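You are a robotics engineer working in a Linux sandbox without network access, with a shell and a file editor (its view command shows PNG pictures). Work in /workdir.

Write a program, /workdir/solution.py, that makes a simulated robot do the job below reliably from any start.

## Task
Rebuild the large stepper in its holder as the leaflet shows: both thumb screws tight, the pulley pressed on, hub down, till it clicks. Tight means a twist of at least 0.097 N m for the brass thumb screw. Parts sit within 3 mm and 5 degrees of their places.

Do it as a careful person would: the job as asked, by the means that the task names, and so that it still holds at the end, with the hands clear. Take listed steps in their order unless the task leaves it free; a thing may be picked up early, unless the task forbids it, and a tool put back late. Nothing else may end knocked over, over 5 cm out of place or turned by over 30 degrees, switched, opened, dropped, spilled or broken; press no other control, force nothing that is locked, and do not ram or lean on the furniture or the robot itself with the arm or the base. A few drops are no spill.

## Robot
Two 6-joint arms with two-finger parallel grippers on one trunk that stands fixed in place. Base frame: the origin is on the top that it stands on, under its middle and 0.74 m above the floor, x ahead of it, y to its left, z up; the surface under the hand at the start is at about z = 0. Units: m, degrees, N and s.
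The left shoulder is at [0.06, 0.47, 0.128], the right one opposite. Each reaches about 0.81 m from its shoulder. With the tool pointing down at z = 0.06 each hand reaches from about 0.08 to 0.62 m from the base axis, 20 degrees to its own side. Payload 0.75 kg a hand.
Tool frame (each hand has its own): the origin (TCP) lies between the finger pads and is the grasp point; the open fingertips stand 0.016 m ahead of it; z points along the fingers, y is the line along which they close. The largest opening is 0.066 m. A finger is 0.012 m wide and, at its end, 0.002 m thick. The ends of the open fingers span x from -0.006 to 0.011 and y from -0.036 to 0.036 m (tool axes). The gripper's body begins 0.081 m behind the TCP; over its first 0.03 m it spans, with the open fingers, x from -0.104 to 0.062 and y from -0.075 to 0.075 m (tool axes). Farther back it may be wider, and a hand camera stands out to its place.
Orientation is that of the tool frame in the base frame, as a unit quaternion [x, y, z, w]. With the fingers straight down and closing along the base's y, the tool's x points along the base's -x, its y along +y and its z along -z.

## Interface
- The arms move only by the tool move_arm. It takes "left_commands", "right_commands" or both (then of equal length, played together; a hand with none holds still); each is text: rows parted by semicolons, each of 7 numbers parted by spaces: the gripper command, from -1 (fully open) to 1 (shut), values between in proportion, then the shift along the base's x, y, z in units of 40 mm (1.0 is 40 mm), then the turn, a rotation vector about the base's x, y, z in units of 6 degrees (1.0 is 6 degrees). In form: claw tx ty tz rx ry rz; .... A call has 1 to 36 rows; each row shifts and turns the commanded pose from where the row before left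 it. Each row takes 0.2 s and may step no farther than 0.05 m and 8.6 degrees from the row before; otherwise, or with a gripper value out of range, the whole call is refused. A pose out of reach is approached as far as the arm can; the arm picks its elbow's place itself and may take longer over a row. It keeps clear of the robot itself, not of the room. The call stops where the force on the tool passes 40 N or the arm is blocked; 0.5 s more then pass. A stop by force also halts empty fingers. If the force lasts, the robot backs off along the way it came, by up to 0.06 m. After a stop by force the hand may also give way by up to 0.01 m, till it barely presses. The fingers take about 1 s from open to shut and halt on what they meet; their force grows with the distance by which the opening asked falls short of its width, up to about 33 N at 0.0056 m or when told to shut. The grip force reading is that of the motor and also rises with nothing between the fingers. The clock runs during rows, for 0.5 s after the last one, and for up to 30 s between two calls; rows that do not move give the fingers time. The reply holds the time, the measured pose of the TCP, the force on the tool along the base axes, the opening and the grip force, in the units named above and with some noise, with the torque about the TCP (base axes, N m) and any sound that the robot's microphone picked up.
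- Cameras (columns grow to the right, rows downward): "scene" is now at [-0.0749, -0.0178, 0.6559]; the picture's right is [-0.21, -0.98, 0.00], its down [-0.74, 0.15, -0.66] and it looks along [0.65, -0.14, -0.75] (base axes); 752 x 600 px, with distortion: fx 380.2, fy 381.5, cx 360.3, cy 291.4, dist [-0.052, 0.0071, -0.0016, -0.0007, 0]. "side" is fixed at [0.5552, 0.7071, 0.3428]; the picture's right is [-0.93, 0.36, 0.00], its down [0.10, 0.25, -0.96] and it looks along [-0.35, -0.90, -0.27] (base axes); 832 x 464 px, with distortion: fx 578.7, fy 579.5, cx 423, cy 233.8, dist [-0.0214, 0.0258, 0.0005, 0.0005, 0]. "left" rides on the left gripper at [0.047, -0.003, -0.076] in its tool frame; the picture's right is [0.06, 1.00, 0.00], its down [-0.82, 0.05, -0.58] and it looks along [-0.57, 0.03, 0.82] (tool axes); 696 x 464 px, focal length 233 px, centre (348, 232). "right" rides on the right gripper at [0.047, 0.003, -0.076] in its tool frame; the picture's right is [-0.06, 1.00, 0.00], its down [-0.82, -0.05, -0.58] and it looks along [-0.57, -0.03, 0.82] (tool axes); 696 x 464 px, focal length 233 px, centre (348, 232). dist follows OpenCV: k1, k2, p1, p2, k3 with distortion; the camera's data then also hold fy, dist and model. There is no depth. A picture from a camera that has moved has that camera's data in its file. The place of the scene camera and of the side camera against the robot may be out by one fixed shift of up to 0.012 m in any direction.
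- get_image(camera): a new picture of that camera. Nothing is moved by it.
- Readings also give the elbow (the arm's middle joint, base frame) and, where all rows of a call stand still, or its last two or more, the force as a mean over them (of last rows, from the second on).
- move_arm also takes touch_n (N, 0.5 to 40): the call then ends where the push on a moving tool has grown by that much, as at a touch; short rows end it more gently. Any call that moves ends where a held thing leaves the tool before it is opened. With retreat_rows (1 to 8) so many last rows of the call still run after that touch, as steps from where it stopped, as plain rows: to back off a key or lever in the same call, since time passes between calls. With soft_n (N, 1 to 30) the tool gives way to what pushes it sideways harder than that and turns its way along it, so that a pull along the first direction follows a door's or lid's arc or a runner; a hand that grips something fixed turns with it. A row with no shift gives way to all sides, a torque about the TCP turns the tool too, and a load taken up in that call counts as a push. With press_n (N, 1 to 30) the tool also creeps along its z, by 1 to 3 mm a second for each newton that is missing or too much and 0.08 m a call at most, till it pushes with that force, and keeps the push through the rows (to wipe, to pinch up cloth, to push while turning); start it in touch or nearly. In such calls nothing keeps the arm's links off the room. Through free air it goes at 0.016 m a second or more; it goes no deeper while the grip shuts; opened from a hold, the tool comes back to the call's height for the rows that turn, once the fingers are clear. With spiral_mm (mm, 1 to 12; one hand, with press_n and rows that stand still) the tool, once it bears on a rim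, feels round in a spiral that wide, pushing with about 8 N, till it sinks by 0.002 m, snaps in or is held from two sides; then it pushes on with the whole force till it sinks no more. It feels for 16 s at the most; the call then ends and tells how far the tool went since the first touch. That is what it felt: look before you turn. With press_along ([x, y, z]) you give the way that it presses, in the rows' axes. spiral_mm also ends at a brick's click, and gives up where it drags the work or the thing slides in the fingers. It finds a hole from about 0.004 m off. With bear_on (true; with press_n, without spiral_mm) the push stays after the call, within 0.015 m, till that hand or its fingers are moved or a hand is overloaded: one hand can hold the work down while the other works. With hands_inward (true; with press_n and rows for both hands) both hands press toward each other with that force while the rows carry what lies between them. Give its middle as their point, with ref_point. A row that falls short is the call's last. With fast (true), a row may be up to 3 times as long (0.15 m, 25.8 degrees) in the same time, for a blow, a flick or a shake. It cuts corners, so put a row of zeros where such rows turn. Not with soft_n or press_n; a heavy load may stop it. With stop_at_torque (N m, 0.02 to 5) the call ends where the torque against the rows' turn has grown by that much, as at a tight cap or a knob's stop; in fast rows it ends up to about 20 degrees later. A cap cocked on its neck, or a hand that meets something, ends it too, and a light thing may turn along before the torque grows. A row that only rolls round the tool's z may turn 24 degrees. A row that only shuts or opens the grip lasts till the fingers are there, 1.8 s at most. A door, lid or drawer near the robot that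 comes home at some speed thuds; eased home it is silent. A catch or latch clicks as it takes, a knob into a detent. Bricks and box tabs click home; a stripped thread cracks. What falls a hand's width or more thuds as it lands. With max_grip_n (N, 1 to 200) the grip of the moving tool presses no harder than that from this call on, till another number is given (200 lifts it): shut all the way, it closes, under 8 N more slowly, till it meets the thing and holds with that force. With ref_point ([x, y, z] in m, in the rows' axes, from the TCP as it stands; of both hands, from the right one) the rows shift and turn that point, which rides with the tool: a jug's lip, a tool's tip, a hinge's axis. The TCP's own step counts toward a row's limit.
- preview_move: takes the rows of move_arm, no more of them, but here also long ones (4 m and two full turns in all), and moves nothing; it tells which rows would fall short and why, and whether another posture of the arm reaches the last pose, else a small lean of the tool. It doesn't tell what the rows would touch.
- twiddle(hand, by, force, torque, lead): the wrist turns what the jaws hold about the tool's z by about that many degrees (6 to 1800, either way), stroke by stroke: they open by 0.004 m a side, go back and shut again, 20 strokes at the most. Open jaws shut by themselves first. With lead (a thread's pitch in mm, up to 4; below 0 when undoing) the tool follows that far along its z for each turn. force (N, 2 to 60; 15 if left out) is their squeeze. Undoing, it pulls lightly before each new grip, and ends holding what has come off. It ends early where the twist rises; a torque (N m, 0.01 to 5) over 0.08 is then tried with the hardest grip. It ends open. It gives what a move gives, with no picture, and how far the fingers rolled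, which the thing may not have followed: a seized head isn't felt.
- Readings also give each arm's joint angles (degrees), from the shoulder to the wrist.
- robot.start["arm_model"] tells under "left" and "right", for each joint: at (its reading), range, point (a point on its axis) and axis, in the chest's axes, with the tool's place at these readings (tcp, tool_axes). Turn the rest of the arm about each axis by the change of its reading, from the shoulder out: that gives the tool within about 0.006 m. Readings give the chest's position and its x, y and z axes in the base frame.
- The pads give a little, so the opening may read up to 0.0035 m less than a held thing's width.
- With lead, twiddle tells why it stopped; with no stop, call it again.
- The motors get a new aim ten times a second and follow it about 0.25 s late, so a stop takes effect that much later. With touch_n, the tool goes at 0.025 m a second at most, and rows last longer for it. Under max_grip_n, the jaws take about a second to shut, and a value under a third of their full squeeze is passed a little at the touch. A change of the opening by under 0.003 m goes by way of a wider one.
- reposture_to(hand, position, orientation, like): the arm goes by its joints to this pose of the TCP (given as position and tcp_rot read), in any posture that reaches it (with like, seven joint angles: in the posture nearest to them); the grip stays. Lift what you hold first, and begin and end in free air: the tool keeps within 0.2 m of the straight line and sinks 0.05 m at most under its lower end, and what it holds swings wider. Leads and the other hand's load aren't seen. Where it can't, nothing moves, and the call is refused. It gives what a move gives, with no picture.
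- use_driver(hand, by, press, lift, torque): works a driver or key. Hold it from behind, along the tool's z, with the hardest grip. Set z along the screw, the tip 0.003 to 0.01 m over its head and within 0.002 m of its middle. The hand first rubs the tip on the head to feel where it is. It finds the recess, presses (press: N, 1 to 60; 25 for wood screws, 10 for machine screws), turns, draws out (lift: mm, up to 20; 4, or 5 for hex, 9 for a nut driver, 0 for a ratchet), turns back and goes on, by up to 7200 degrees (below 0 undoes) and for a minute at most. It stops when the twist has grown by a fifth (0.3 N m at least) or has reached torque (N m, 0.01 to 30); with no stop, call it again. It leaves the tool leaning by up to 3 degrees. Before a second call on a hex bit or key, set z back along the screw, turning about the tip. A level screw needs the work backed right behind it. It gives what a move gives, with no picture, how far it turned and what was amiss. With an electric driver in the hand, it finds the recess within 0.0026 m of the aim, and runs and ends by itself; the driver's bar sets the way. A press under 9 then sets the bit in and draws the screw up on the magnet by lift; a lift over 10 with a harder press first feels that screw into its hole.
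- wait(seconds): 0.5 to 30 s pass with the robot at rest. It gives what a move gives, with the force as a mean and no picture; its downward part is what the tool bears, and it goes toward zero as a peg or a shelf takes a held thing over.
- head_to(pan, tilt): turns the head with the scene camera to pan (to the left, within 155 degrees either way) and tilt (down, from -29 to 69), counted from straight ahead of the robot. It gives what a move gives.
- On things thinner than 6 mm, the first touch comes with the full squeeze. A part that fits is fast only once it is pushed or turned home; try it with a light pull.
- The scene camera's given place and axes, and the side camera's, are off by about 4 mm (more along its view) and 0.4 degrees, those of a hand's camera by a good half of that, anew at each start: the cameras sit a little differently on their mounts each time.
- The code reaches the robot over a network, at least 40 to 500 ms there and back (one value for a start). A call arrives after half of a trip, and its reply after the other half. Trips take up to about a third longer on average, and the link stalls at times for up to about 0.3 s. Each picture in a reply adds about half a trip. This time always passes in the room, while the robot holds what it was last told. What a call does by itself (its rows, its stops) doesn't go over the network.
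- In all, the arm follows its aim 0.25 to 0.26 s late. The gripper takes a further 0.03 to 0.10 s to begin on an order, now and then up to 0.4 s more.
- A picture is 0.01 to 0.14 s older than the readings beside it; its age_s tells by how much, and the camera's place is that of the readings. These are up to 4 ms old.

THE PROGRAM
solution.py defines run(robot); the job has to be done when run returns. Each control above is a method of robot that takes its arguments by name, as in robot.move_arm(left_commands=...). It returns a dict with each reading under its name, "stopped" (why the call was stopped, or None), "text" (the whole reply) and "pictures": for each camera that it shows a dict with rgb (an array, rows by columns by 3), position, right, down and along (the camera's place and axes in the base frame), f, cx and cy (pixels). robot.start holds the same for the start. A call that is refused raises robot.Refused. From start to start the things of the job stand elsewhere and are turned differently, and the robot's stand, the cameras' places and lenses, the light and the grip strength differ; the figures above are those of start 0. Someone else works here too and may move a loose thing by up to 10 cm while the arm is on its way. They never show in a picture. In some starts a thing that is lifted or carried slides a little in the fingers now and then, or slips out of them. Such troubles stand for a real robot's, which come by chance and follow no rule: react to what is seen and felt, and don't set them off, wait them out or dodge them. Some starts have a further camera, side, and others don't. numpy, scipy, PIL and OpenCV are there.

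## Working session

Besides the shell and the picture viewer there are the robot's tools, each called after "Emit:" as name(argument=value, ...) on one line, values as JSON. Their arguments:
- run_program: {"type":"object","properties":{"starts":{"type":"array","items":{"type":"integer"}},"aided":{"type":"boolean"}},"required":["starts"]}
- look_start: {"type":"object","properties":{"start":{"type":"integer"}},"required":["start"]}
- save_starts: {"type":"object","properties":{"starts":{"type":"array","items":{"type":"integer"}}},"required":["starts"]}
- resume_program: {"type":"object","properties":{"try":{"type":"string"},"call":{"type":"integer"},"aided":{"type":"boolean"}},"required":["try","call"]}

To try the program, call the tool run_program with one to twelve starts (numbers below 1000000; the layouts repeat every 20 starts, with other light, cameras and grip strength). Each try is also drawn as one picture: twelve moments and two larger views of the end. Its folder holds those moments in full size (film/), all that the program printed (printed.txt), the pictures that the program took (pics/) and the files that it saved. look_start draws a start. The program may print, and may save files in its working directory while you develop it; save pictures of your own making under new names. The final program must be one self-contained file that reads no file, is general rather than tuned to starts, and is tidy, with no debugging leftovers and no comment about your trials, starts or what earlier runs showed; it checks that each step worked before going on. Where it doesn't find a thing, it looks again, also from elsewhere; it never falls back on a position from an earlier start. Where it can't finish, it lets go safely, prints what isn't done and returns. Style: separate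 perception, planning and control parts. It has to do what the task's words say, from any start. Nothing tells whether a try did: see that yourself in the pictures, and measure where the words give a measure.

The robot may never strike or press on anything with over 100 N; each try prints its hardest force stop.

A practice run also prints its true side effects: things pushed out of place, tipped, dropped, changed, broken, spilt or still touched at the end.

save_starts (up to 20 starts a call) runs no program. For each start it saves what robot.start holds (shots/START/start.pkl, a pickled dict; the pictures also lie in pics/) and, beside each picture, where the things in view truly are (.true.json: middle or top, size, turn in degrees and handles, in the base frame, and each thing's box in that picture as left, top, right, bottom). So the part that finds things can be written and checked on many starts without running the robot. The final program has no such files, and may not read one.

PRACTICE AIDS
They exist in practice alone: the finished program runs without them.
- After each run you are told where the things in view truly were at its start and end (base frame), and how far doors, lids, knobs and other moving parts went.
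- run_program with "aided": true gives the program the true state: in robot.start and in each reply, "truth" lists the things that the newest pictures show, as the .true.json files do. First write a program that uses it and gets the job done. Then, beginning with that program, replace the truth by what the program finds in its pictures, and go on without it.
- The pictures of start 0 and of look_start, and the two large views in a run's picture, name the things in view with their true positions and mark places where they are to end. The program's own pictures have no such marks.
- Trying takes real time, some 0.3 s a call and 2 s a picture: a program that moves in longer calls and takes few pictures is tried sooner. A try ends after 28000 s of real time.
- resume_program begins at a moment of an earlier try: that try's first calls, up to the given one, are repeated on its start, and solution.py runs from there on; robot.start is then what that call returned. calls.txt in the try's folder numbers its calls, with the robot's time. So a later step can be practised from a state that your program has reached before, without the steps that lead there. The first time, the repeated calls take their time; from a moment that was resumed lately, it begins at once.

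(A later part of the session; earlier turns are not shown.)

```bash
cd /workdir && cat src/a_geometry.py src/b_shapes.py src/c_kinematics.py
```

```text
import itertools
from dataclasses import dataclass, field

import cv2
import numpy as np
from scipy.spatial import ConvexHull, cKDTree
from scipy.spatial.transform import Rotation

# =============================================================================
# Geometry. A pose is a 4x4 matrix; a twist is (shift in m, turn in rad).
# =============================================================================
MM = 1e-3
DEG = np.pi / 180
X, Y, Z = np.eye(3)


def pose(at=(0, 0, 0), axes=None):
    T = np.eye(4)
    T[:3, 3] = at
    if axes is not None:
        T[:3, :3] = axes
    return T


def turn(vector):
    """The pose that turns about the origin by a rotation vector."""
    return pose(axes=cv2.Rodrigues(np.asarray(vector, float))[0])


def inverse(T):
    return pose(-T[:3, :3].T @ T[:3, 3], T[:3, :3].T)


def carry(T, points):
    return np.asarray(points) @ T[:3, :3].T + T[:3, 3]


def rotation_vector(R):
    return Rotation.from_matrix(R[:3, :3]).as_rotvec()


def from_twist(twist):
    return pose(twist[:3]) @ turn(twist[3:])


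def to_twist(T):
    return np.r_[T[:3, 3], rotation_vector(T)]


def cross_matrix(v):
    return np.array([[0, -v[2], v[1]], [v[2], 0, -v[0]], [-v[1], v[0], 0]])


def adjoint(T):
    """Maps a twist given in the frame T to the same twist in T's parent frame."""
    R = T[:3, :3]
    return np.block([[R, cross_matrix(T[:3, 3]) @ R], [np.zeros((3, 3)), R]])


def spread(shift_mm, turn_deg):
    """Covariance of a twist, from standard deviations (one number or three each)."""
    return np.diag(np.r_[np.ones(3) * shift_mm * MM, np.ones(3) * turn_deg * DEG] ** 2)


def unit(v):
    return np.asarray(v) / max(np.linalg.norm(v), 1e-12)


def angle_between(a, b):
    return np.arccos(np.clip(unit(a) @ unit(b), -1, 1))


def swing(a, b):
    """The shortest turn that takes direction a to direction b."""
    return turn(unit(np.cross(a, b)) * angle_between(a, b))


def yaw_of(T):
    return np.arctan2(T[1, 0] - T[0, 1], T[0, 0] + T[1, 1])


def tilt_of(T):
    return angle_between(T[:3, 2], Z)


def wrap(angle, period=2 * np.pi):
    return (angle + period / 2) % period - period / 2


def standing(x, y, z, yaw=0.0):
    return pose((x, y, z)) @ turn(Z * yaw)


def blend(A, B, share):
    """The pose that share of the straight way from A to B."""
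    spin = turn(rotation_vector(B @ inverse(A)) * share)
    return pose(A[:3, 3] + share * (B[:3, 3] - A[:3, 3]), (spin @ A)[:3, :3])


# =============================================================================
# Shapes of the things. Sizes are written in mm; z is a part's axis, from its foot.
# =============================================================================
def circle(radius, centre=(0, 0), count=40):
    """An outline: points, counter-clockwise, and their outward normals."""
    a = (np.arange(count) + 0.5) * 2 * np.pi / count
    normals = np.c_[np.cos(a), np.sin(a)]
    return normals * radius + centre, normals


def rectangle(width, depth, corner=0.0, centre=(0, 0), count=14):
    points, normals = [], []
    half = np.array([width, depth]) / 2 - corner
    for side in range(4):
        normal = np.round([np.cos(side * np.pi / 2), np.sin(side * np.pi / 2)])
        along = np.array([-normal[1], normal[0]])
        for s in (np.arange(count) + 0.5) * 2 / count - 1:
            points.append((normal + along * s) * half + normal * corner)
            normals.append(normal)
        for a in np.array([15, 45, 75] if corner else []) * DEG:
            outward = normal * np.cos(a) + along * np.sin(a)
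            points.append((normal + along) * half + outward * corner)
            normals.append(outward)
    return np.array(points) + centre, np.array(normals)


@dataclass
class Edges:
    """Points on the edges that a camera should see, in a shape's frame."""
    points: np.ndarray
    tangents: np.ndarray
    outward: np.ndarray     # for the rim of a dark hole the way out of it, else zero
    weights: np.ndarray
    curve: np.ndarray       # which edge each point belongs to

    def __getitem__(self, keep):
        return Edges(*(values[keep] for values in vars(self).values()))


class Shape:
    """A rigid thing made of convex bodies, with the edges that show in pictures."""

    def __init__(self):
        self.curves, self.walls, self.blocks, self.skin = [], [], [], []

    def line(self, start, end, count=12, weight=1.0):
        start, end = np.array(start) * MM, np.array(end) * MM
        points = start + np.outer((np.arange(count) + 0.5) / count, end - start)
        self.curves.append((points, np.tile(unit(end - start), (count, 1)), 0 * points, np.full(count, weight)))

    def rim(self, outline, z, weight=1.0, dark=False):
        points, normals = outline
        zero = np.zeros(len(points))
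        self.curves.append((np.c_[points, zero + z] * MM, np.c_[-normals[:, 1], normals[:, 0], zero],
                            np.c_[normals, zero] * dark, zero + weight))

    def solid(self, corners, faces=None):
        """A convex body that hides what is behind it."""
        corners = np.array(corners) * MM
        faces = ConvexHull(corners).equations[:, :3] if faces is None else faces
        faces = np.unique(np.round(faces, 3), axis=0)
        self.blocks.append(np.c_[faces, (corners @ faces.T).max(axis=0)])
        self.skin.append(corners)

    def block(self, outline, low, high):
        points, normals = outline
        self.solid(np.vstack([np.c_[points, np.full(len(points), z)] for z in (low, high)]),
                   np.vstack([np.c_[normals, np.zeros(len(normals))], Z, -Z]))

    def prism(self, outline, low, high, top=1.0, foot=1.0, wall=1.0):
        """A block with its upper rim, lower rim and sides as edges of the given weights."""
        self.block(outline, low, high)
        for z, weight in ((high, top), (low, foot)):
            if weight:
                self.rim(outline, z, weight)
        if wall:
            count = int(np.clip((high - low) / 2, 3, 16))
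            heights = low + (high - low) * (np.arange(count) + 0.5) / count
            self.walls.append((outline[0] * MM, outline[1], heights * MM, wall))

    def edges(self, eye):
        """All edges as seen from the point eye, the outlines of round sides included."""
        curves = list(self.curves)
        for points, normals, heights, weight in self.walls:
            facing = ((eye[:2] - points) * normals).sum(axis=1)
            following = np.roll(facing, -1)
            for side in (facing > 0) & (following <= 0), (facing <= 0) & (following > 0):
                i = int(np.argmax(side))
                share = facing[i] / (facing[i] - following[i]) if side[i] else 0.0
                foot = points[i] + share * (points[(i + 1) % len(points)] - points[i])
                line = np.c_[np.tile(foot, (len(heights), 1)), heights]
                curves.append((line, np.tile(Z, (len(heights), 1)), 0 * line, np.full(len(heights), weight * side[i])))
        numbers = np.repeat(np.arange(len(curves)), [len(c[0]) for c in curves])
        return Edges(*(np.concatenate(column) for column in zip(*curves)), numbers)

    def hides(self, points, eye, margin):
        """Which points lie behind the shape, grown by margin, as seen from eye."""
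        hidden = np.zeros(len(points), bool)
        for planes in self.blocks:
            near = planes[:, :3] @ eye - planes[:, 3] - margin
            far = points @ planes[:, :3].T - planes[:, 3] - margin
            crossing = near / np.where(np.abs(near - far) < 1e-12, 1e-12, near - far)
            enter = np.where(near > 0, np.where(far < 0, crossing, 2.0), 0.0).max(axis=1)
            leave = np.where((near <= 0) & (far > 0), crossing, 1.0).min(axis=1)
            hidden |= enter < leave
        return hidden


MOTOR_WIDTH = 56.4
SCREW_HOLES = ((21.65, 21.65), (-21.65, -21.65))
FINGERTIP = 16.7    # ahead of the TCP
FULL_OPENING = 66 * MM


def holder_shape():
    shape = Shape()
    plate, top, outer, inner, chamfer, gap = 12, 16.6, 36.1, 29.3, 30.3, 11.1
    shape.prism(rectangle(130, 110, 4.6, count=22), 0, plate - 0.2, foot=0.5, wall=0)
    wall, middle, stub = outer - inner, (outer + inner) / 2, (outer + gap) / 2
    for width, depth, centre in ((wall, 2 * outer, (middle, 0)), (wall, 2 * outer, (-middle, 0)),
                                 (2 * outer, wall, (0, middle)), (outer - gap, wall, (stub, -middle)),
                                 (outer - gap, wall, (-stub, -middle))):
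        shape.block(rectangle(width, depth, centre=centre, count=2), plate, top)
    for half, z, weight in ((outer, top, 1), (outer, plate, 1), (inner, plate, 1), (chamfer, top, 0.5)):
        corners = [(gap, -half), (half, -half), (half, half), (-half, half), (-half, -half), (-gap, -half)]
        for a, b, count in zip(corners, corners[1:], (6, 18, 18, 18, 6)):
            shape.line((*a, z), (*b, z), count, weight)
    for x, z in itertools.product((gap, -gap), (plate, top)):
        shape.line((x, -inner, z), (x, -outer, z), 2, 0.5)
    return shape


def housing_shape(low, high):
    """The square body that both caps and the stator have, with its two screw holes."""
    shape = Shape()
    shape.prism(rectangle(MOTOR_WIDTH, MOTOR_WIDTH, 5), low, high, foot=0.6)
    for hole in SCREW_HOLES:
        shape.rim(circle(2.85, hole, 16), high, 2, dark=True)
    return shape


def rear_cap_shape():
    shape = housing_shape(0, 16)
    for radius, z, weight in ((24.7, 17.6, 0.5), (21, 18.6, 0.5), (13.3, 16, 1)):
        shape.rim(circle(radius), z, weight)
    shape.prism(rectangle(18.2, 7, centre=(0, -MOTOR_WIDTH / 2 - 3.5), count=5), 3.6, 9.5, top=2, foot=0.5, wall=0)
    return shape


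def stator_shape():
    shape = housing_shape(0.3, 40)
    shape.rim(circle(25), 40)
    return shape


def front_cap_shape():
    shape = housing_shape(2.5, 18.4)
    shape.prism(circle(19), 18.4, 20.15, top=0.7, foot=0, wall=0)
    shape.rim(circle(5.65, count=20), 20.15, dark=True)
    return shape


def rotor_shape():
    shape = Shape()
    for radius, low, high in ((12.8, 0, 8), (16, 13.9, 44.3), (12.8, 48.7, 56.5), (5.15, 56.5, 67.7), (3.15, 67.7, 85)):
        shape.prism(circle(radius, count=32 if radius > 6 else 12), low, high)
    return shape


def pulley_shape():
    shape = Shape()
    shape.prism(circle(11), 0, 9)
    shape.prism(circle(9.6), 9, 18, top=0, foot=0, wall=0.3)
    shape.prism(circle(11), 18, 19, foot=0, wall=0)
    shape.rim(circle(3.4, count=20), 19, dark=True)
    return shape


def screw_shape(in_sleeve=False):
    shape = Shape()
    if in_sleeve:
        shape.prism(circle(6.9, count=16), 0, 34, foot=0.5)
    shape.prism(circle(2.48, count=12), 34 * in_sleeve, 62, top=0, foot=2 * (not in_sleeve))
    shape.prism(circle(5.05, count=16), 62, 67, top=0)
    shape.prism(circle(7.43, count=24), 67, 79, top=0)
    shape.rim(circle(7.25, count=24), 79)
    return shape


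def sleeve_shape():
    shape = Shape()
    shape.prism(circle(6.9, count=16), 0, 34)
    return shape


def finger_section(opening, side, back):
    """The corners (mm, tool frame) of a finger's cross-section, that far back from its tip."""
    across = opening / MM / 2 + np.array([0.101 * back - 0.12, 0.473 * back + 1.38])
    return np.array([(x, side * y, FINGERTIP - back) for x in (-1.77 - 0.362 * back, 8.15 + 0.19 * back) for y in across])


def fingers_shape(opening):
    shape = Shape()
    for side in (1, -1):
        far_inner, far_outer, near_inner, near_outer = np.moveaxis(
            [finger_section(opening, side, back) for back in (0, 3, 30, 55, 75)], 1, 0)
        shape.line(far_inner[0], near_inner[0] - X, 8, 2)
        shape.line(far_inner[1], far_inner[3], 30)
        shape.line(near_outer[1], near_outer[2], 24)
        shape.solid(np.vstack([finger_section(opening, side, back) for back in (0, 62)]))
        root = finger_section(opening, side, 75)
        shape.solid([(x, y, z) for x in (-30, 33) for y in root[:2, 1] for z in (-47, -80)])
    return shape


@dataclass(frozen=True, eq=False)
class Kind:
    """What is known of a sort of part beforehand. Lengths in mm."""
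    name: str
    shape: Shape
    height: float
    symmetry: int           # how many times it looks the same in one turn; 0 for a round part
    seat: float = 0.0       # how high its foot lies in the finished motor, over the holder's foot
    gates: tuple = ()       # the heights over its seat at which it has to enter something
    play: float = 0.0       # how far off the middle of its seat it may sit
    width: float = 0.0      # across which the fingers take it
    grip: tuple = ()        # the lowest and highest point of the side that the fingers take
    mass: float = 0.0       # kg, roughly


HOLDER = Kind("holder", holder_shape(), 17, 1)
REAR_CAP = Kind("rear end cap", rear_cap_shape(), 18.5, 1, 12, (4.8,), 0.7, MOTOR_WIDTH, (7.5, 16), 0.09)
STATOR = Kind("stator", stator_shape(), 40, 2, 28, (2.5,), 0.2, MOTOR_WIDTH, (24, 40), 0.48)
ROTOR = Kind("rotor", rotor_shape(), 85, 0, 21, (47, 30.6, 7), 0.2, 10.2, (59.5, 67.5), 0.18)
FRONT_CAP = Kind("front end cap", front_cap_shape(), 20, 2, 65.5, (40.5, 12, 2.5), 0.2, MOTOR_WIDTH, (8, 18), 0.09)
SCREW = Kind("thumb screw", screw_shape(), 79, 0, 22, (62, 46, 6), 0.3, 14.8, (69, 79), 0.03)
PULLEY = Kind("pulley", pulley_shape(), 19, 0, 87.5, (18.5,), 0.1, 22, (4, 19), 0.02)
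SLEEVED_SCREW, SLEEVE = screw_shape(in_sleeve=True), sleeve_shape()


# =============================================================================
# Kinematics. Joints: base, shoulder, elbow, forearm roll, wrist pitch, wrist roll.
# =============================================================================
class Linkage:
    """One arm's links, taken from the robot's own model. Both arms count their turns alike."""

    def __init__(self, model, chest):
        points = np.array(model["point"])
        self.shoulder = points[1] + chest
        upper, fore = points[3] - points[1], points[5] - points[3]
        self.upper, self.fore = np.linalg.norm(upper), np.linalg.norm(fore)
        self.hand = np.linalg.norm(np.array(model["tcp"]) - points[5])
        outward = unit(fore * [1, 1, 0])
        self.crank = np.arctan2(upper @ outward, upper[2]) - model["at"][1] * DEG
        self.limits = np.array(model["range"])[[0, 1, 3, 4, 5, 6]] * DEG

    def frames(self, q):
        """The tool's pose, each joint's axis and a point on each."""
        base = turn(Z * q[0])[:3, :3]
        lean = q[1] + self.crank
        elbow = self.shoulder + base @ np.array([np.sin(lean), 0, np.cos(lean)]) * self.upper
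        fore = base @ (turn(Y * (q[1] + q[2])) @ turn(Z * q[3]))[:3, :3]
        wrist = elbow + fore[:, 2] * self.fore
        tool = fore @ (turn(Y * q[4]) @ turn(Z * q[5]))[:3, :3]
        axes = np.array([Z, base[:, 1], base[:, 1], fore[:, 2], fore[:, 1], tool[:, 2]])
        points = np.array([self.shoulder, self.shoulder, elbow, wrist, wrist, wrist])
        return pose(wrist + tool[:, 2] * self.hand, tool), axes, points

    def forward(self, q):
        return self.frames(q)[0]

    def jacobian(self, q):
        """The tool's twist, in its own frame, for a turn of each joint."""
        T, axes, points = self.frames(q)
        return np.hstack([np.cross(axes, T[:3, 3] - points) @ T[:3, :3], axes @ T[:3, :3]]).T

    def solve(self, T):
        """Joint angles for a pose with the elbow up and the wrist bent down. Out of reach: the arm stretched."""
        x, y, z = T[:3, 3] - T[:3, 2] * self.hand - self.shoulder
        heading, out = np.arctan2(y, x), np.hypot(x, y)
        cosine = (out ** 2 + z ** 2 - self.upper ** 2 - self.fore ** 2) / (2 * self.upper * self.fore)
        bend = np.arccos(np.clip(cosine, -1, 1))
        lean = np.arctan2(out, z) - np.arctan2(self.fore * np.sin(bend), self.upper + self.fore * np.cos(bend))
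        W = (turn(Z * heading) @ turn(Y * (lean + bend)))[:3, :3].T @ T[:3, :3]
        return np.array([heading, lean - self.crank, bend + self.crank, np.arctan2(W[1, 2], W[0, 2]),
                         np.arccos(np.clip(W[2, 2], -1, 1)), np.arctan2(W[2, 1], -W[2, 0])])
```

```bash
cd /workdir && cat src/d_edges.py src/e_belief.py
```

```text
# =============================================================================
# Perception, part 1: fitting a shape's edges to a picture
# =============================================================================
class View:
    """A picture as a pinhole camera would take it. `place` is the camera's pose as given."""

    def __init__(self, picture):
        rgb = np.asarray(picture["rgb"])
        self.focal = float(picture["f"])
        self.centre = np.array([picture["cx"], picture["cy"]], float) - 0.5
        if picture.get("dist") is not None:
            rgb = self._undistorted(rgb, picture)
        axes = np.array([picture["right"], picture["down"], picture["along"]]).T
        self.place = pose(picture["position"], Rotation.from_matrix(axes).as_matrix())
        self.rgb = rgb.astype(np.float32)
        grey = self.rgb.mean(axis=2)
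        red, green, blue = np.moveaxis(self.rgb, 2, 0)
        colour = [cv2.GaussianBlur(c, (0, 0), 0.9) for c in ((red - blue) * 0.9, (green - (red + blue) / 2) * 0.9)]
        self.tones = np.dstack([cv2.GaussianBlur(grey, (0, 0), 0.6), *colour])
        grain = np.median(np.abs(cv2.Sobel(self.tones[..., 0], cv2.CV_32F, 1, 0) / 8))
        self.faint = 1.2 + 2.0 * grain      # the slope of an edge that counts for half
        self.size = np.array(grey.shape[::-1])

    def _undistorted(self, rgb, picture):
        given = np.array([[self.focal, 0, self.centre[0]], [0, picture.get("fy", self.focal), self.centre[1]], [0, 0, 1]])
        wanted = given.copy()
        wanted[1, 1] = self.focal
        maps = cv2.initUndistortRectifyMap(given, np.array(picture["dist"], float), None, wanted,
                                           rgb.shape[1::-1], cv2.CV_32FC1)
        return cv2.remap(rgb, *maps, cv2.INTER_CUBIC, borderMode=cv2.BORDER_REPLICATE)

    def project(self, points):
        """Pixels of points given in the camera's frame."""
        points = np.asarray(points)
        return points[..., :2] / np.maximum(points[..., 2:], 1e-3) * self.focal + self.centre

    def ray(self, pixel):
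        return unit(np.r_[(np.asarray(pixel) - self.centre) / self.focal, 1])

    def holds(self, pixels, border=3):
        return ((pixels > border) & (pixels < self.size - 1 - border)).all(axis=-1)

    def sample(self, image, pixels):
        pixels = pixels.astype(np.float32)
        return cv2.remap(image, pixels[..., 0], pixels[..., 1], cv2.INTER_LINEAR, borderMode=cv2.BORDER_REPLICATE)


@dataclass
class Trace:
    """The visible edges of a shape, drawn into a picture."""
    edges: Edges
    pixels: np.ndarray
    normals: np.ndarray     # across the edge, in the picture
    motion: np.ndarray      # pixels moved per twist of the shape, N x 2 x 6
    weights: np.ndarray
    dark: np.ndarray        # true where the picture must get brighter along the normal
    index: np.ndarray


def trace(view, shape, T, screens=()):
    """Draws a shape with pose T in the camera's frame; screens are (shape, pose, margin) that may hide it."""
    eye = inverse(T)[:3, 3]
    edges = shape.edges(eye)
    points = carry(T, edges.points)
    keep = (edges.weights > 0) & (points[:, 2] > 0.02) & view.holds(view.project(points))
    keep[keep] = ~shape.hides(edges.points[keep], eye, -0.25 * MM)
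    for screen, place, margin in screens:
        back = inverse(place)
        keep[keep] = ~screen.hides(carry(back, points[keep]), back[:3, 3], margin)
    edges, points = edges[keep], points[keep]
    lens = np.zeros((len(points), 2, 3))
    lens[:, 0, 0] = lens[:, 1, 1] = 1
    lens[:, :, 2] = -points[:, :2] / points[:, 2:]
    lens = lens * (view.focal / points[:, 2, None, None]) @ T[:3, :3]
    along = np.einsum("nij,nj->ni", lens, edges.tangents)
    stretch = np.linalg.norm(along, axis=1) + 1e-9
    normals = np.c_[along[:, 1], -along[:, 0]] / stretch[:, None]
    side = (np.einsum("nij,nj->ni", lens, edges.outward) * normals).sum(axis=1)
    normals[side < 0] *= -1
    motion = np.concatenate([lens, np.cross(edges.points[:, None], lens)], axis=2)
    pixels = view.project(points)
    weights = edges.weights * np.clip(2.5 * stretch * points[:, 2] / view.focal, 0, 1)
    return Trace(edges, pixels, normals, motion, weights * distinctness(pixels, normals, edges.curve),
                 side != 0, np.flatnonzero(keep))


def distinctness(pixels, normals, curve):
    """Lowers the weight of points that crowd each other or lie next to another, parallel edge."""
    result = np.ones(len(pixels))
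    if len(pixels) < 2:
        return result
    i, j = cKDTree(pixels).query_pairs(6.0, output_type="ndarray").T
    gap = pixels[j] - pixels[i]
    rival = ((curve[i] != curve[j]) & (np.abs((normals[i] * normals[j]).sum(axis=1)) > 0.9)
             & (np.abs((gap * normals[i]).sum(axis=1)) < 2.2))
    result[np.r_[i[rival], j[rival]]] = 0.25
    crowd = np.clip(1 - np.linalg.norm(gap, axis=1) / 3, 0, 1) * (curve[i] == curve[j])
    return result / (1 + np.bincount(np.r_[i, j], np.r_[crowd, crowd], len(pixels)))


def edge_candidates(view, drawn, reach, count=4):
    """The strongest steps of tone across each edge point: their offsets (px) and how sure each is."""
    offsets = np.arange(-reach - 1.0, reach + 1.01, 0.5)
    across = drawn.pixels[:, None] + offsets[None, :, None] * drawn.normals[:, None]
    sideways = drawn.normals[:, None, ::-1] * [1, -1]
    profile = sum(view.sample(view.tones, across + s * sideways) for s in (-1.0, 0.0, 1.0)) / 3
    slope = profile[:, 2:] - profile[:, :-2]
    strength = np.linalg.norm(slope, axis=2)
    strength[drawn.dark] = np.maximum(slope[drawn.dark, :, 0], 0)
    before, here, after = strength[:, :-2], strength[:, 1:-1], strength[:, 2:]
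    peak = (here > before) & (here >= after)
    found = offsets[2:-2] + 0.25 * (after - before) / np.maximum(2 * here - before - after, 1e-6) * peak
    sure = peak * here ** 2 / (here ** 2 + view.faint ** 2)
    sure *= np.sqrt(here / np.maximum(here.max(axis=1, keepdims=True), 1e-6))
    best = np.argsort(-sure, axis=1)[:, :count]
    return np.take_along_axis(found, best, 1), np.take_along_axis(sure, best, 1)


@dataclass
class Fit:
    """A shape's pose in the camera's frame, and how well the picture bears it out."""
    T: np.ndarray
    covariance: np.ndarray      # of a twist in the shape's frame, the prior included
    information: np.ndarray     # the picture's part alone
    support: float              # the share of the visible edges that the picture shows
    visible: float              # the weight of the visible edges
    surprise: float             # distance from the prior, in standard deviations
    pull: np.ndarray = field(default=None, repr=False)      # information times the picture's own offset from T


EDGE_NOISE = 0.8    # px; more than the scatter, since neighbouring points err alike


def fit_edges(view, shape, prior, covariance, start=None, screens=(), reaches=(8, 4, 2.5)):
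    """Refines a pose, from start, against the picture and a Gaussian prior."""
    T = prior if start is None else start
    stiffness = np.linalg.inv(covariance)
    information, pull, support, visible = np.zeros((6, 6)), np.zeros(6), 0.0, 0.0
    for reach in reaches:
        drawn = trace(view, shape, T, screens)
        if len(drawn.pixels) < 6:
            support = visible = 0.0
            break
        found, sure = edge_candidates(view, drawn, reach)
        J = np.einsum("ni,nij->nj", drawn.normals, drawn.motion)
        towards_prior = to_twist(inverse(T) @ prior)
        step = np.zeros(6)
        for width in np.geomspace(reach / 2, reach / 5, 7):
            closeness = sure * np.exp(-0.5 * ((found - (J @ step)[:, None]) / width) ** 2)
            share = closeness / (closeness.sum(axis=1, keepdims=True) + 0.25)
            weights = drawn.weights[:, None] * share / max(EDGE_NOISE, width) ** 2
            information = J.T @ (J * weights.sum(axis=1)[:, None])
            pull = J.T @ (weights * found).sum(axis=1)
            step = np.linalg.solve(information + stiffness, pull + stiffness @ towards_prior)
        T = T @ from_twist(step)
        pull = pull - information @ step
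        miss = found - (J @ step)[:, None]
        visible = drawn.weights.sum()
        support = drawn.weights @ (np.sqrt(sure) * np.exp(-0.5 * (miss / 0.7) ** 2)).max(axis=1) / visible
    offset = to_twist(inverse(prior) @ T)
    return Fit(T, np.linalg.inv(information + stiffness), information, support, visible,
               np.sqrt(offset @ stiffness @ offset), pull)


def slope_maps(view):
    """How sure an edge is at each pixel, for eight directions of its normal: any edge, and dark to bright."""
    if not hasattr(view, "slopes"):
        gx, gy = (cv2.Sobel(view.tones, cv2.CV_32F, *order) / 8 for order in ((1, 0), (0, 1)))
        xx, xy, yy = ((a * b).sum(axis=2) for a, b in ((gx, gx), (gx, gy), (gy, gy)))
        scale = xx + yy + np.float32(2 * view.faint) ** 2
        plain, rising = [], []
        for a in np.arange(8) * np.pi / 8:
            c, s = np.float32(np.cos(a)), np.float32(np.sin(a))
            power = c * c * xx + 2 * c * s * xy + s * s * yy
            plain.append(cv2.GaussianBlur((2 * power - xx - yy) / scale, (0, 0), 0.8))
            rising.append(cv2.GaussianBlur((c * gx[..., 0] + s * gy[..., 0]) / np.sqrt(scale), (0, 0), 0.8))
        view.slopes = np.stack(plain + rising)
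    return view.slopes


def search_shifts(view, shape, T, reach, screens=(), step_px=2.0):
    """Slides a shape across the line of sight by up to reach (m). Gives the best score and pose."""
    drawn = trace(view, shape, T, screens)
    if drawn.weights.sum() < 6:
        return 0.0, T
    chosen = np.flatnonzero(drawn.weights > 0.1)
    chosen = chosen[::len(chosen) // 160 + 1]
    sight = unit(T[:3, :3].T @ T[:3, 3])
    first = unit(np.cross(sight, Y if abs(sight[1]) < 0.9 else X))
    basis = np.array([first, np.cross(sight, first)])
    step = step_px * T[2, 3] / view.focal
    ticks = np.arange(-int(reach / step), int(reach / step) + 1) * step
    grid = np.stack(np.meshgrid(ticks, ticks), axis=-1).reshape(-1, 2)
    shifts = grid[np.linalg.norm(grid, axis=1) <= reach + 1e-9] @ basis
    spots = drawn.pixels[chosen, :, None] + drawn.motion[chosen, :, :3] @ shifts.T
    u, v = (np.clip(spots[:, k] + 0.5, 0, view.size[k] - 1).astype(np.int32) for k in (0, 1))
    direction = np.round(np.arctan2(*drawn.normals[chosen].T[::-1]) / (np.pi / 8)).astype(int) % 16
    dark = drawn.dark[chosen]
    values = slope_maps(view)[(direction % 8 + 8 * dark)[:, None], v, u]
    weights = drawn.weights[chosen]
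    scores = (weights * np.where(dark & (direction >= 8), -1, 1)) @ values / weights.sum()
    best = int(np.argmax(scores))
    return float(scores[best]), T @ pose(shifts[best])


# =============================================================================
# Perception, part 2: one Kalman filter for the arms' errors, the cameras and the things
# =============================================================================
@dataclass
class Estimate:
    """A pose, and its twist for each error of the filter's state."""
    T: np.ndarray
    J: np.ndarray

    def __matmul__(self, other):
        if isinstance(other, Estimate):
            return Estimate(self.T @ other.T, adjoint(inverse(other.T)) @ self.J + other.J)
        return Estimate(self.T @ other, adjoint(inverse(other)) @ self.J)

    def inverse(self):
        return Estimate(inverse(self.T), -adjoint(self.T) @ self.J)


class Belief:
    """Named states, each a pose or six joint offsets, with their joint covariance."""
    SIZE = 6 * 20

    def __init__(self):
        self.values, self.slots = {}, {}
        self.P = np.zeros((self.SIZE, self.SIZE))

    def put(self, key, value, noise):
        """Sets a state. Given an Estimate, its error stays tied to the others."""
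        slot = self.slots.setdefault(key, slice(6 * len(self.slots), 6 * len(self.slots) + 6))
        tied = isinstance(value, Estimate)
        change = np.eye(self.SIZE)
        change[slot] = value.J if tied else 0
        self.P = change @ self.P @ change.T
        self.P[slot, slot] += noise
        self.values[key] = value.T if tied else value

    def get(self, key):
        return Estimate(self.values[key], np.eye(self.SIZE)[self.slots[key]])

    def exact(self, T):
        return Estimate(T, np.zeros((6, self.SIZE)))

    def loosen(self, key, noise):
        self.P[self.slots[key], self.slots[key]] += noise

    def covariance(self, estimate):
        return estimate.J @ self.P @ estimate.J.T

    def update(self, estimate, T, information, floor=np.zeros((6, 6)), pull=np.zeros(6)):
        """Takes in that the estimate was measured as T; floor is an error that the measurement can't get under."""
        soften = np.linalg.inv(np.eye(6) + information @ floor)
        pull = soften @ (information @ to_twist(inverse(estimate.T) @ T) + pull)
        information = soften @ information
        gain = self.P @ estimate.J.T @ np.linalg.inv(np.eye(6) + information @ self.covariance(estimate))
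        step = gain @ pull
        self.P = self.P - gain @ information @ estimate.J @ self.P
        self.P = (self.P + self.P.T) / 2
        for key, slot in self.slots.items():
            value = self.values[key]
            self.values[key] = value + step[slot] if value.ndim == 1 else value @ from_twist(step[slot])


class Thing:
    """A part and where it is believed to be: on the table (no parent), in a hand or on another part."""

    def __init__(self, belief, kind):
        self.belief, self.kind = belief, kind
        self.shape = SLEEVED_SCREW if kind is SCREW else kind.shape
        self.parent = None
        self.identified = False     # a hand's camera has seen it closely, and which way round it stands

    @property
    def found(self):
        return self in self.belief.values

    @property
    def T(self):
        return self.estimate().T

    @property
    def held(self):
        return isinstance(self.parent, Hand)

    @property
    def seated(self):
        return isinstance(self.parent, Thing)

    def estimate(self):
        own = self.belief.get(self)
        return own if self.parent is None else self.parent.estimate() @ own

    def set_loose(self, T, noise):
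        self.parent, self.identified = None, False
        self.belief.put(self, T, noise)

    def attach(self, parent, noise):
        """From now on it moves with the parent."""
        estimate = self.estimate()
        self.belief.put(self, estimate if parent is None else parent.estimate().inverse() @ estimate, noise)
        self.parent = parent

    def freedom(self, shift_mm, turn_deg):
        """The covariance of a move of that size, in the ways that the thing can move where it is."""
        if self.held:
            tips = adjoint(inverse(self.T) @ self.parent.T @ pose(Z * FINGERTIP * MM))
            return tips @ spread(shift_mm * np.array([1, 0.3, 1]), turn_deg * np.array([0.4, 1, 0.4])) @ tips.T
        if self.seated:
            return spread(shift_mm * self.kind.play * np.array([0.3, 0.3, 0]), (0, 0, turn_deg))
        if self.kind is HOLDER:
            return spread((shift_mm, shift_mm, 0), (0, 0, turn_deg))
        return spread(shift_mm, turn_deg)

    def slides(self):
        """Moves, in its own frame, that a held thing may have made: down, and round the line between the fingertips."""
        T, tips = self.T, self.parent.T @ pose(Z * FINGERTIP * MM)
        return [inverse(T) @ pose(-Z * drop * MM) @ tips @ turn(Y * swung * DEG) @ inverse(tips) @ T
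                for drop in (0, 4, 8, 13, 18, 24) for swung in (0, -9, 9)]

    def loosen(self, shift_mm, turn_deg):
        """Allows that it has moved."""
        self.belief.loosen(self, self.freedom(shift_mm, turn_deg))

    def relabel(self, T):
        """Moves its frame, as when it turns out to stand another way round."""
        self.belief.put(self, self.belief.get(self) @ T, 0.0)


class Hand:
    """Where a hand and its camera truly are, for the joint angles that are read."""
    DRIFT = spread(0.9, 0.35)       # what the offsets don't explain
    DRIFT_SPAN = 30 * DEG           # the joints' travel over which that error is forgotten

    def __init__(self, belief, name, start):
        self.belief, self.name = belief, name
        self.linkage = Linkage(start["arm_model"][name], np.array(start["chest position"]))
        self.angles = self.linkage.solve(read_pose(start, name))
        self.opening = start[name + "_opening"]
        self.given_mount = inverse(read_pose(start, name)) @ View(start["pictures"][name]).place
        belief.put((name, "offsets"), np.zeros(6), np.diag(np.array([1.5, 1.0, 1.0, 3.0, 1.5, 3.0]) * DEG) ** 2)
        belief.put((name, "base"), np.eye(4), spread(3, 0.2))
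        belief.put((name, "tip"), np.eye(4), spread(1, 0.3))
        belief.put((name, "drift"), np.eye(4), self.DRIFT)
        belief.put((name, "mount"), self.given_mount, spread(2, 0.2))

    def state(self, what):
        return self.belief.get((self.name, what))

    @property
    def T(self):
        return self.estimate().T

    def estimate(self):
        offsets = self.state("offsets")
        angles = self.angles + offsets.T
        links = Estimate(self.linkage.forward(angles), self.linkage.jacobian(angles) @ offsets.J)
        return self.state("base") @ links @ self.state("tip") @ self.state("drift")

    def camera(self):
        return self.estimate() @ self.state("mount")

    def angles_for(self, T):
        """The joint angles that will be read when the tool truly is at T."""
        base, tip, drift, offsets = (self.belief.values[self.name, what] for what in ("base", "tip", "drift", "offsets"))
        return self.linkage.solve(inverse(base) @ T @ inverse(tip @ drift)) - offsets

    def pose_for(self, angles):
        base, tip, drift, offsets = (self.belief.values[self.name, what] for what in ("base", "tip", "drift", "offsets"))
        return base @ self.linkage.forward(angles + offsets) @ tip @ drift

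    def note_reading(self, T):
        angles = self.linkage.solve(T)
        kept = np.exp(-np.linalg.norm(angles - self.angles) / self.DRIFT_SPAN)
        drift = self.state("drift")
        self.belief.put((self.name, "drift"), Estimate(blend(np.eye(4), drift.T, kept), drift.J * kept),
                        self.DRIFT * (1 - kept ** 2) + spread(0.1, 0.04))
        self.angles = angles


def read_pose(reply, name):
    return pose(reply[name + "_position"], Rotation.from_quat(reply[name + "_tcp_rot"]).as_matrix())
```

```bash
cd /workdir && cat src/f_eyes.py src/f_survey.py
```

```text
# =============================================================================
# Perception, part 3: following the things with the hands' cameras
# =============================================================================
FIT_FLOOR = spread(0.15, 0.15)      # no fit is trusted more than this


def merit(fit):
    return fit.support * min(1.0, fit.visible / 20) - 0.004 * fit.surprise ** 2


def locate(view, shape, prior, covariance, screens, moves=(np.eye(4),), round_=False):
    """The best fit of a shape anywhere that the prior allows; moves are leans or slides to search from."""
    corners = np.vstack(shape.skin)
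    size = np.linalg.norm(corners, axis=1).max()
    across = np.eye(3) - np.outer(*[unit(prior[:3, :3].T @ prior[:3, 3])] * 2)
    reach = 3 * np.sqrt(np.linalg.eigvalsh(across @ covariance[:3, :3] @ across)[-1])
    spin = 0.0 if round_ else 2.5 * np.sqrt(covariance[5, 5])
    pixel = np.linalg.norm(prior[:3, 3]) / view.focal
    if reach + spin * size < 4 * pixel and len(moves) == 1:
        return fit_edges(view, shape, prior, covariance, screens=screens, reaches=(5, 3, 2.5))
    step = 5 * pixel / size
    yaws = np.arange(-int(spin / step), int(spin / step) + 1) * step
    found = [search_shifts(view, shape, prior @ move @ turn(Z * yaw), reach, screens) for yaw in yaws for move in moves]
    starts = [prior] + [T for _, T in sorted(found, key=lambda entry: -entry[0])[:2 + len(moves) // 4]]
    return max((fit_edges(view, shape, prior, covariance, start, screens) for start in starts), key=merit)


class Eyes:
    """Takes pictures with the hands' cameras and brings the belief up to date."""
    CONVINCING = 0.55       # the merit of a fit that is believed anywhere
    PASSABLE = 0.45         # and of one that is believed where the thing was expected

    def __init__(self, robot, belief, things):
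        self.robot, self.belief, self.things = robot, belief, things

    def picture(self, hand):
        view = View(self.robot.get_image(camera=hand.name)["pictures"][hand.name])
        hand.note_reading(view.place @ inverse(hand.given_mount))
        return view

    def calibrate_mount(self, view, hand):
        """Finds how the camera sits on the hand from where the fingers show."""
        seen = hand.state("mount").inverse()
        fit = fit_edges(view, fingers_shape(hand.opening), seen.T, self.belief.covariance(seen), reaches=(14, 8, 4, 2.5))
        if fit.support > 0.75:
            self.belief.update(seen, fit.T, fit.information, spread(0.1, 0.05), fit.pull)
        return fit.support > 0.75

    def screens(self, hand, thing):
        """What may hide a thing: the fingers and the things next to it."""
        to_camera = inverse(hand.camera().T)
        near = [other for other in self.things if other is not thing and other.found
                and np.linalg.norm(other.T[:3, 3] - thing.T[:3, 3]) < 0.12]
        return [(fingers_shape(hand.opening), to_camera @ hand.T, 0.8 * MM)] + [
            (other.shape, to_camera @ other.T, 0.0 if other.parent or other.kind is HOLDER else 1 * MM)
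            for other in near]

    def fit(self, view, hand, thing, doubt=0.0, relabel=np.eye(4), **options):
        seen = hand.camera().inverse() @ thing.estimate() @ relabel
        return locate(view, thing.shape, seen.T, self.belief.covariance(seen) + FIT_FLOOR + doubt,
                      self.screens(hand, thing), round_=not thing.kind.symmetry, **options)

    def accept(self, hand, thing, fit):
        if merit(fit) < (self.PASSABLE if fit.visible > 40 else self.CONVINCING):
            return False
        self.belief.update(hand.camera().inverse() @ thing.estimate(), fit.T, fit.information, FIT_FLOOR, fit.pull)
        return True

    def measure(self, view, hand, thing):
        """Finds a thing where it should be, unless it shows clearly better a little way off."""
        fit, moved = self.fit(view, hand, thing), None
        if thing.held:
            searches = ((1.5, 2), 0.95, 0.035, [np.eye(4)]), ((5, 7), 0.7, 0.1, thing.slides())
        else:
            searches = ((4, 5), 0.7, 0.1, [np.eye(4)]),
        for doubt, content, gain, moves in searches:
            if merit(fit) < content and fit.visible > 25:
                wider = self.fit(view, hand, thing, thing.freedom(*doubt), moves=moves)
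                if merit(wider) > max(merit(fit) + gain, self.CONVINCING) and wider.visible > 25:
                    fit, moved = wider, doubt
        if moved:
            thing.loosen(*np.array(moved) * max(1.0, fit.surprise / 2))
        return self.accept(hand, thing, fit)

    def look(self, hand, things):
        """One picture. Gives those of the things that it shows."""
        view = self.picture(hand)
        return [thing for thing in things if self.measure(view, hand, thing)]

    def identify(self, hand, thing):
        """The first close look: which way round does the thing stand, and does it lean?"""
        view = self.picture(hand)
        symmetry = thing.kind.symmetry
        labels = [turn(Z * quarter * np.pi / 2) for quarter in range(4 // symmetry if symmetry else 1)]
        leans = [turn(12 * DEG * np.array([np.cos(a), np.sin(a), 0])) for a in np.arange(8) * np.pi / 4]
        for moves in [np.eye(4)], leans:
            fits = [self.fit(view, hand, thing, relabel=label, moves=moves) for label in labels]
            order = np.argsort([-merit(fit) for fit in fits])
            if merit(fits[order[0]]) > 0.7 or not symmetry:
                break
        best = fits[order[0]]
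        if merit(best) < self.CONVINCING:
            return False
        thing.relabel(labels[order[0]])
        self.accept(hand, thing, best)
        thing.identified = len(fits) == 1 or merit(best) > merit(fits[order[1]]) + 0.02
        return True

    def assume_level(self, thing):
        """If a thing seems to stand level, on the table or on a board, it does."""
        T = thing.T
        sigma = np.sqrt(np.diag(self.belief.covariance(thing.estimate())))
        if tilt_of(T) < 2 * DEG + 2 * sigma[3:5].max() < 7 * DEG:
            level = standing(*T[:3, 3], yaw_of(T))
            self.belief.update(thing.estimate(), level, np.diag([0, 0, 0, 1, 1, 0]) / (0.25 * DEG) ** 2)


# =============================================================================
# Perception, part 4: finding the things anywhere on the table
# =============================================================================
BOARD_HEIGHT = 9 * MM

# Against the table top's colour: brightness, red over blue, green over both; then how far each varies.
PAINTS = {"table": ((-0.05, 0.0, 0.0), (0.35, 0.045, 0.02)), "wood": ((0.05, 0.46, 0.02), (0.35, 0.12, 0.025)),
          "paper": ((0.32, 0.23, -0.02), (0.12, 0.04, 0.02)), "silver": ((0.1, 0.15, -0.045), (0.3, 0.045, 0.02)),
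          "steel": ((-0.5, 0.13, -0.045), (0.3, 0.06, 0.025)), "black": ((-1.2, 0.15, -0.04), (0.3, 0.2, 0.06)),
          "copper": ((-0.85, 0.6, -0.05), (0.35, 0.2, 0.05)), "orange": ((-0.2, 1.1, -0.03), (0.35, 0.25, 0.05)),
          "brass": ((-0.3, 1.05, 0.19), (0.5, 0.3, 0.07)), "blue": ((-0.7, -0.75, -0.06), (0.5, 0.25, 0.06))}


def patch(radius, *heights):
    return np.array([(*point, z) for z in heights for share in (0.5, 1) for point in circle(radius * share, count=8)[0]]) * MM


def frame_patch():
    points = rectangle(65.4, 65.4, count=8)[0]
    return np.c_[points, np.full(len(points), 15.5)][(points[:, 1] > -32) | (np.abs(points[:, 0]) > 13)] * MM


# Which paints show where on each kind. It is spotted by the first entry, over a round area of that radius.
COATS = {HOLDER: (38, [(frame_patch(), ("orange", "copper")),
                       (patch(3, 14) + [0, -0.0327, 0], ("steel", "silver", "black"))]),
         STATOR: (24, [(patch(22, 22, 38), ("black", "copper", "orange"))]),
         REAR_CAP: (25, [(patch(24, 15), ("silver", "paper", "steel"))]),
         FRONT_CAP: (25, [(patch(24, 17), ("silver", "paper", "steel"))]),
         ROTOR: (15, [(patch(9, 17, 29, 41), ("steel", "black", "silver"))]),
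         SCREW: (6, [(patch(3.5, 70, 76), ("brass",))]),
         PULLEY: (9, [(patch(6, 6, 14), ("blue",))])}


@dataclass
class Leaflet:
    """The leaflet leans back from its foot. T lies in the middle of the foot, with x pointing back."""
    T: np.ndarray
    width: float
    LEAN = 36 * DEG

    def clearance(self, points):
        behind, aside, height = carry(inverse(self.T), points).T
        return np.maximum(height * np.sin(self.LEAN) - behind * np.cos(self.LEAN), np.abs(aside) - self.width / 2 - 0.02)


class Chart:
    """The paints in a picture, which can be looked up at any place over the table."""
    CELL = 3 * MM
    GRID = np.stack(np.meshgrid(np.arange(0.06, 0.68, CELL), np.arange(-0.46, 0.46, CELL), 0.0, indexing="ij"), axis=-1)[:, :, 0]

    def __init__(self, view, camera):
        self.view, self.to_camera = view, inverse(camera)
        red, green, blue = np.moveaxis(np.log(cv2.GaussianBlur(view.rgb, (0, 0), 0.7) + 8), 2, 0)
        tones = np.dstack([(red + green + blue) / 3, red - blue, green - (red + blue) / 2])
        pixels = self.pixels(self.GRID[:140:2, 20:-20:2])
        top = view.sample(tones, pixels)[view.holds(pixels)]
        top = top[top[:, 0] > np.percentile(top[:, 0], 90) - 0.6]
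        tones -= np.median(top[top[:, 1] < np.percentile(top[:, 1], 15) + 0.07], axis=0)
        odds = {name: (1 + (((tones - np.float32(mean)) / np.float32(deviation)) ** 2).sum(axis=2) / 6) ** -4.5
                for name, (mean, deviation) in PAINTS.items()}
        total = sum(odds.values()) + 1e-6
        self.paints = {name: value / total for name, value in odds.items()}

    def pixels(self, points):
        return self.view.project(carry(self.to_camera, points))

    def share(self, paints, points):
        """How much of these paints shows at a grid of points."""
        pixels = self.pixels(points)
        return sum(self.view.sample(self.paints[name], pixels) for name in paints) * self.view.holds(pixels, 0)

    def coat(self, kind, T):
        return np.mean([self.share(paints, carry(T, points)[None]).mean() for points, paints in COATS[kind][1]])

    def explain(self, kind, shape, T):
        """Fades a thing's paints where it stands, so that they aren't taken for something else."""
        covered = np.zeros(self.view.size[::-1], np.uint8)
        for corners in shape.skin:
            cv2.fillConvexPoly(covered, cv2.convexHull(np.round(self.pixels(carry(T, corners))).astype(np.int32)), 1)
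        covered = cv2.dilate(covered, np.ones((3, 3))) > 0
        for name in {name for _, paints in COATS[kind][1] for name in paints}:
            self.paints[name][covered] *= 0.3

    def spots(self, kind, height, count):
        """Where, at that height, the kind's paint shows most."""
        radius, ((_, paints), *_) = COATS[kind]
        grid = self.GRID + Z * height
        shown, size = self.share(paints, grid), 2 * int(radius * MM / self.CELL * 0.9) + 1
        score = cv2.blur(shown, (size, size)) - 0.6 * cv2.blur(shown, (2 * size + 3, 2 * size + 3))
        peaks = (score >= cv2.dilate(score, np.ones((size + 4, size + 4)))) & (score > 0.06)
        return grid[peaks][np.argsort(-score[peaks])][:count]

    def leaflet(self):
        """The longest straight line with paper behind it and none before it."""
        best = (-np.inf,)
        for yaw in np.arange(-20, 20.1, 1.5) * DEG:
            T = standing(0.37, 0, 0, yaw) @ pose(-X * 0.37)
            paper = self.share(("paper", "silver"), carry(T, self.GRID + X * 0.1))
            step = cv2.filter2D(paper, -1, np.r_[-np.ones(5), 0, np.ones(5)][:, None] / 5)
            row = int(np.argmax(step.sum(axis=1)))
            if step[row].sum() > best[0]:
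                best = step[row].sum(), T, row, paper[row:row + 20].max(axis=0, initial=0) * (step[row] > 0.3)
        length, T, row, shown = best
        if length * self.CELL < 0.12:
            return None
        ends = self.GRID[row, np.flatnonzero(cv2.medianBlur(np.float32(shown[None]), 5)[0] > 0.4)[[0, -1]]]
        return Leaflet(T @ pose(ends.mean(axis=0) + X * 0.1), max(0.42, np.linalg.norm(ends[1] - ends[0])))

    def free_places(self):
        """Places on the bare table or a bare board, each with the room round it."""
        places = []
        for paint, height in ("table", 0.0), ("wood", BOARD_HEIGHT):
            grid = self.GRID + Z * height
            bare = cv2.blur(self.share((paint,), grid), (3, 3)) > 0.5
            room = cv2.distanceTransform(np.pad(bare, 1).astype(np.uint8), cv2.DIST_L2, 5)[1:-1, 1:-1] * self.CELL
            places += [(point, free) for point, free in zip(grid[::12, ::12].reshape(-1, 3), room[::12, ::12].ravel()) if free > 0.025]
        return places


def rests(kind):
    """The ways in which a kind may rest on a level floor, each as its shape and its pose, but for a turn."""
    upright = (SLEEVED_SCREW if kind is SCREW else kind.shape, np.eye(4))
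    radius = {ROTOR: 16, PULLEY: 11, SCREW: 2.5}.get(kind)
    if radius is None:
        return [upright]
    return [upright, (kind.shape, pose(Z * radius * MM) @ turn(-Y * (86 if kind is SCREW else 90) * DEG))]


@dataclass
class Sighting:
    shape: Shape
    T: np.ndarray
    fit: Fit
    score: float


def resting_doubt(kind, T, across_mm):
    """How far a thing that was put on the table at T may be from that pose."""
    lean = 0.05 if kind is HOLDER else 7 if kind.symmetry or tilt_of(T) > 45 * DEG else 2
    level = adjoint(pose(axes=T[:3, :3].T))
    return level @ spread((across_mm, across_mm, 0.05 if kind is HOLDER else 4.5), (lean, lean, 8)) @ level.T


def sightings(chart, kind, possible, screens):
    """Every place in a picture where a kind might be, the likeliest first."""
    view, found = chart.view, []
    for shape, rest in rests(kind):
        middle = carry(rest, COATS[kind][1][0][0].mean(axis=0)) + Z * (kind is not HOLDER) * BOARD_HEIGHT / 2
        lying = tilt_of(rest) > 45 * DEG
        yaws = np.arange(0, 360, 12) if lying else np.arange(0, 360 // kind.symmetry, 8) if kind.symmetry else [0]
        placed = lambda spot, yaw: pose(spot) @ turn(Z * yaw * DEG) @ pose(-carry(rest, COATS[kind][1][0][0].mean(axis=0))) @ rest
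        for spot in [spot for spot in chart.spots(kind, middle[2], 12) if possible(spot)][:4]:
            tried = [search_shifts(view, shape, chart.to_camera @ placed(spot, yaw), 16 * MM, screens, 1.5) + (yaw,) for yaw in yaws]
            tried.sort(key=lambda entry: -entry[0] - 0.5 * chart.coat(kind, inverse(chart.to_camera) @ entry[1]))
            for _, start, yaw in tried[:3]:
                prior = placed(spot, yaw)
                fit = fit_edges(view, shape, chart.to_camera @ prior, resting_doubt(kind, prior, 12), start, screens, (3, 2.5))
                T = inverse(chart.to_camera) @ fit.T
                found.append(Sighting(shape, T, fit, (fit.support - 0.004 * fit.surprise ** 2) * np.sqrt(chart.coat(kind, T))))
    return sorted(found, key=lambda sighting: -sighting.score)
```

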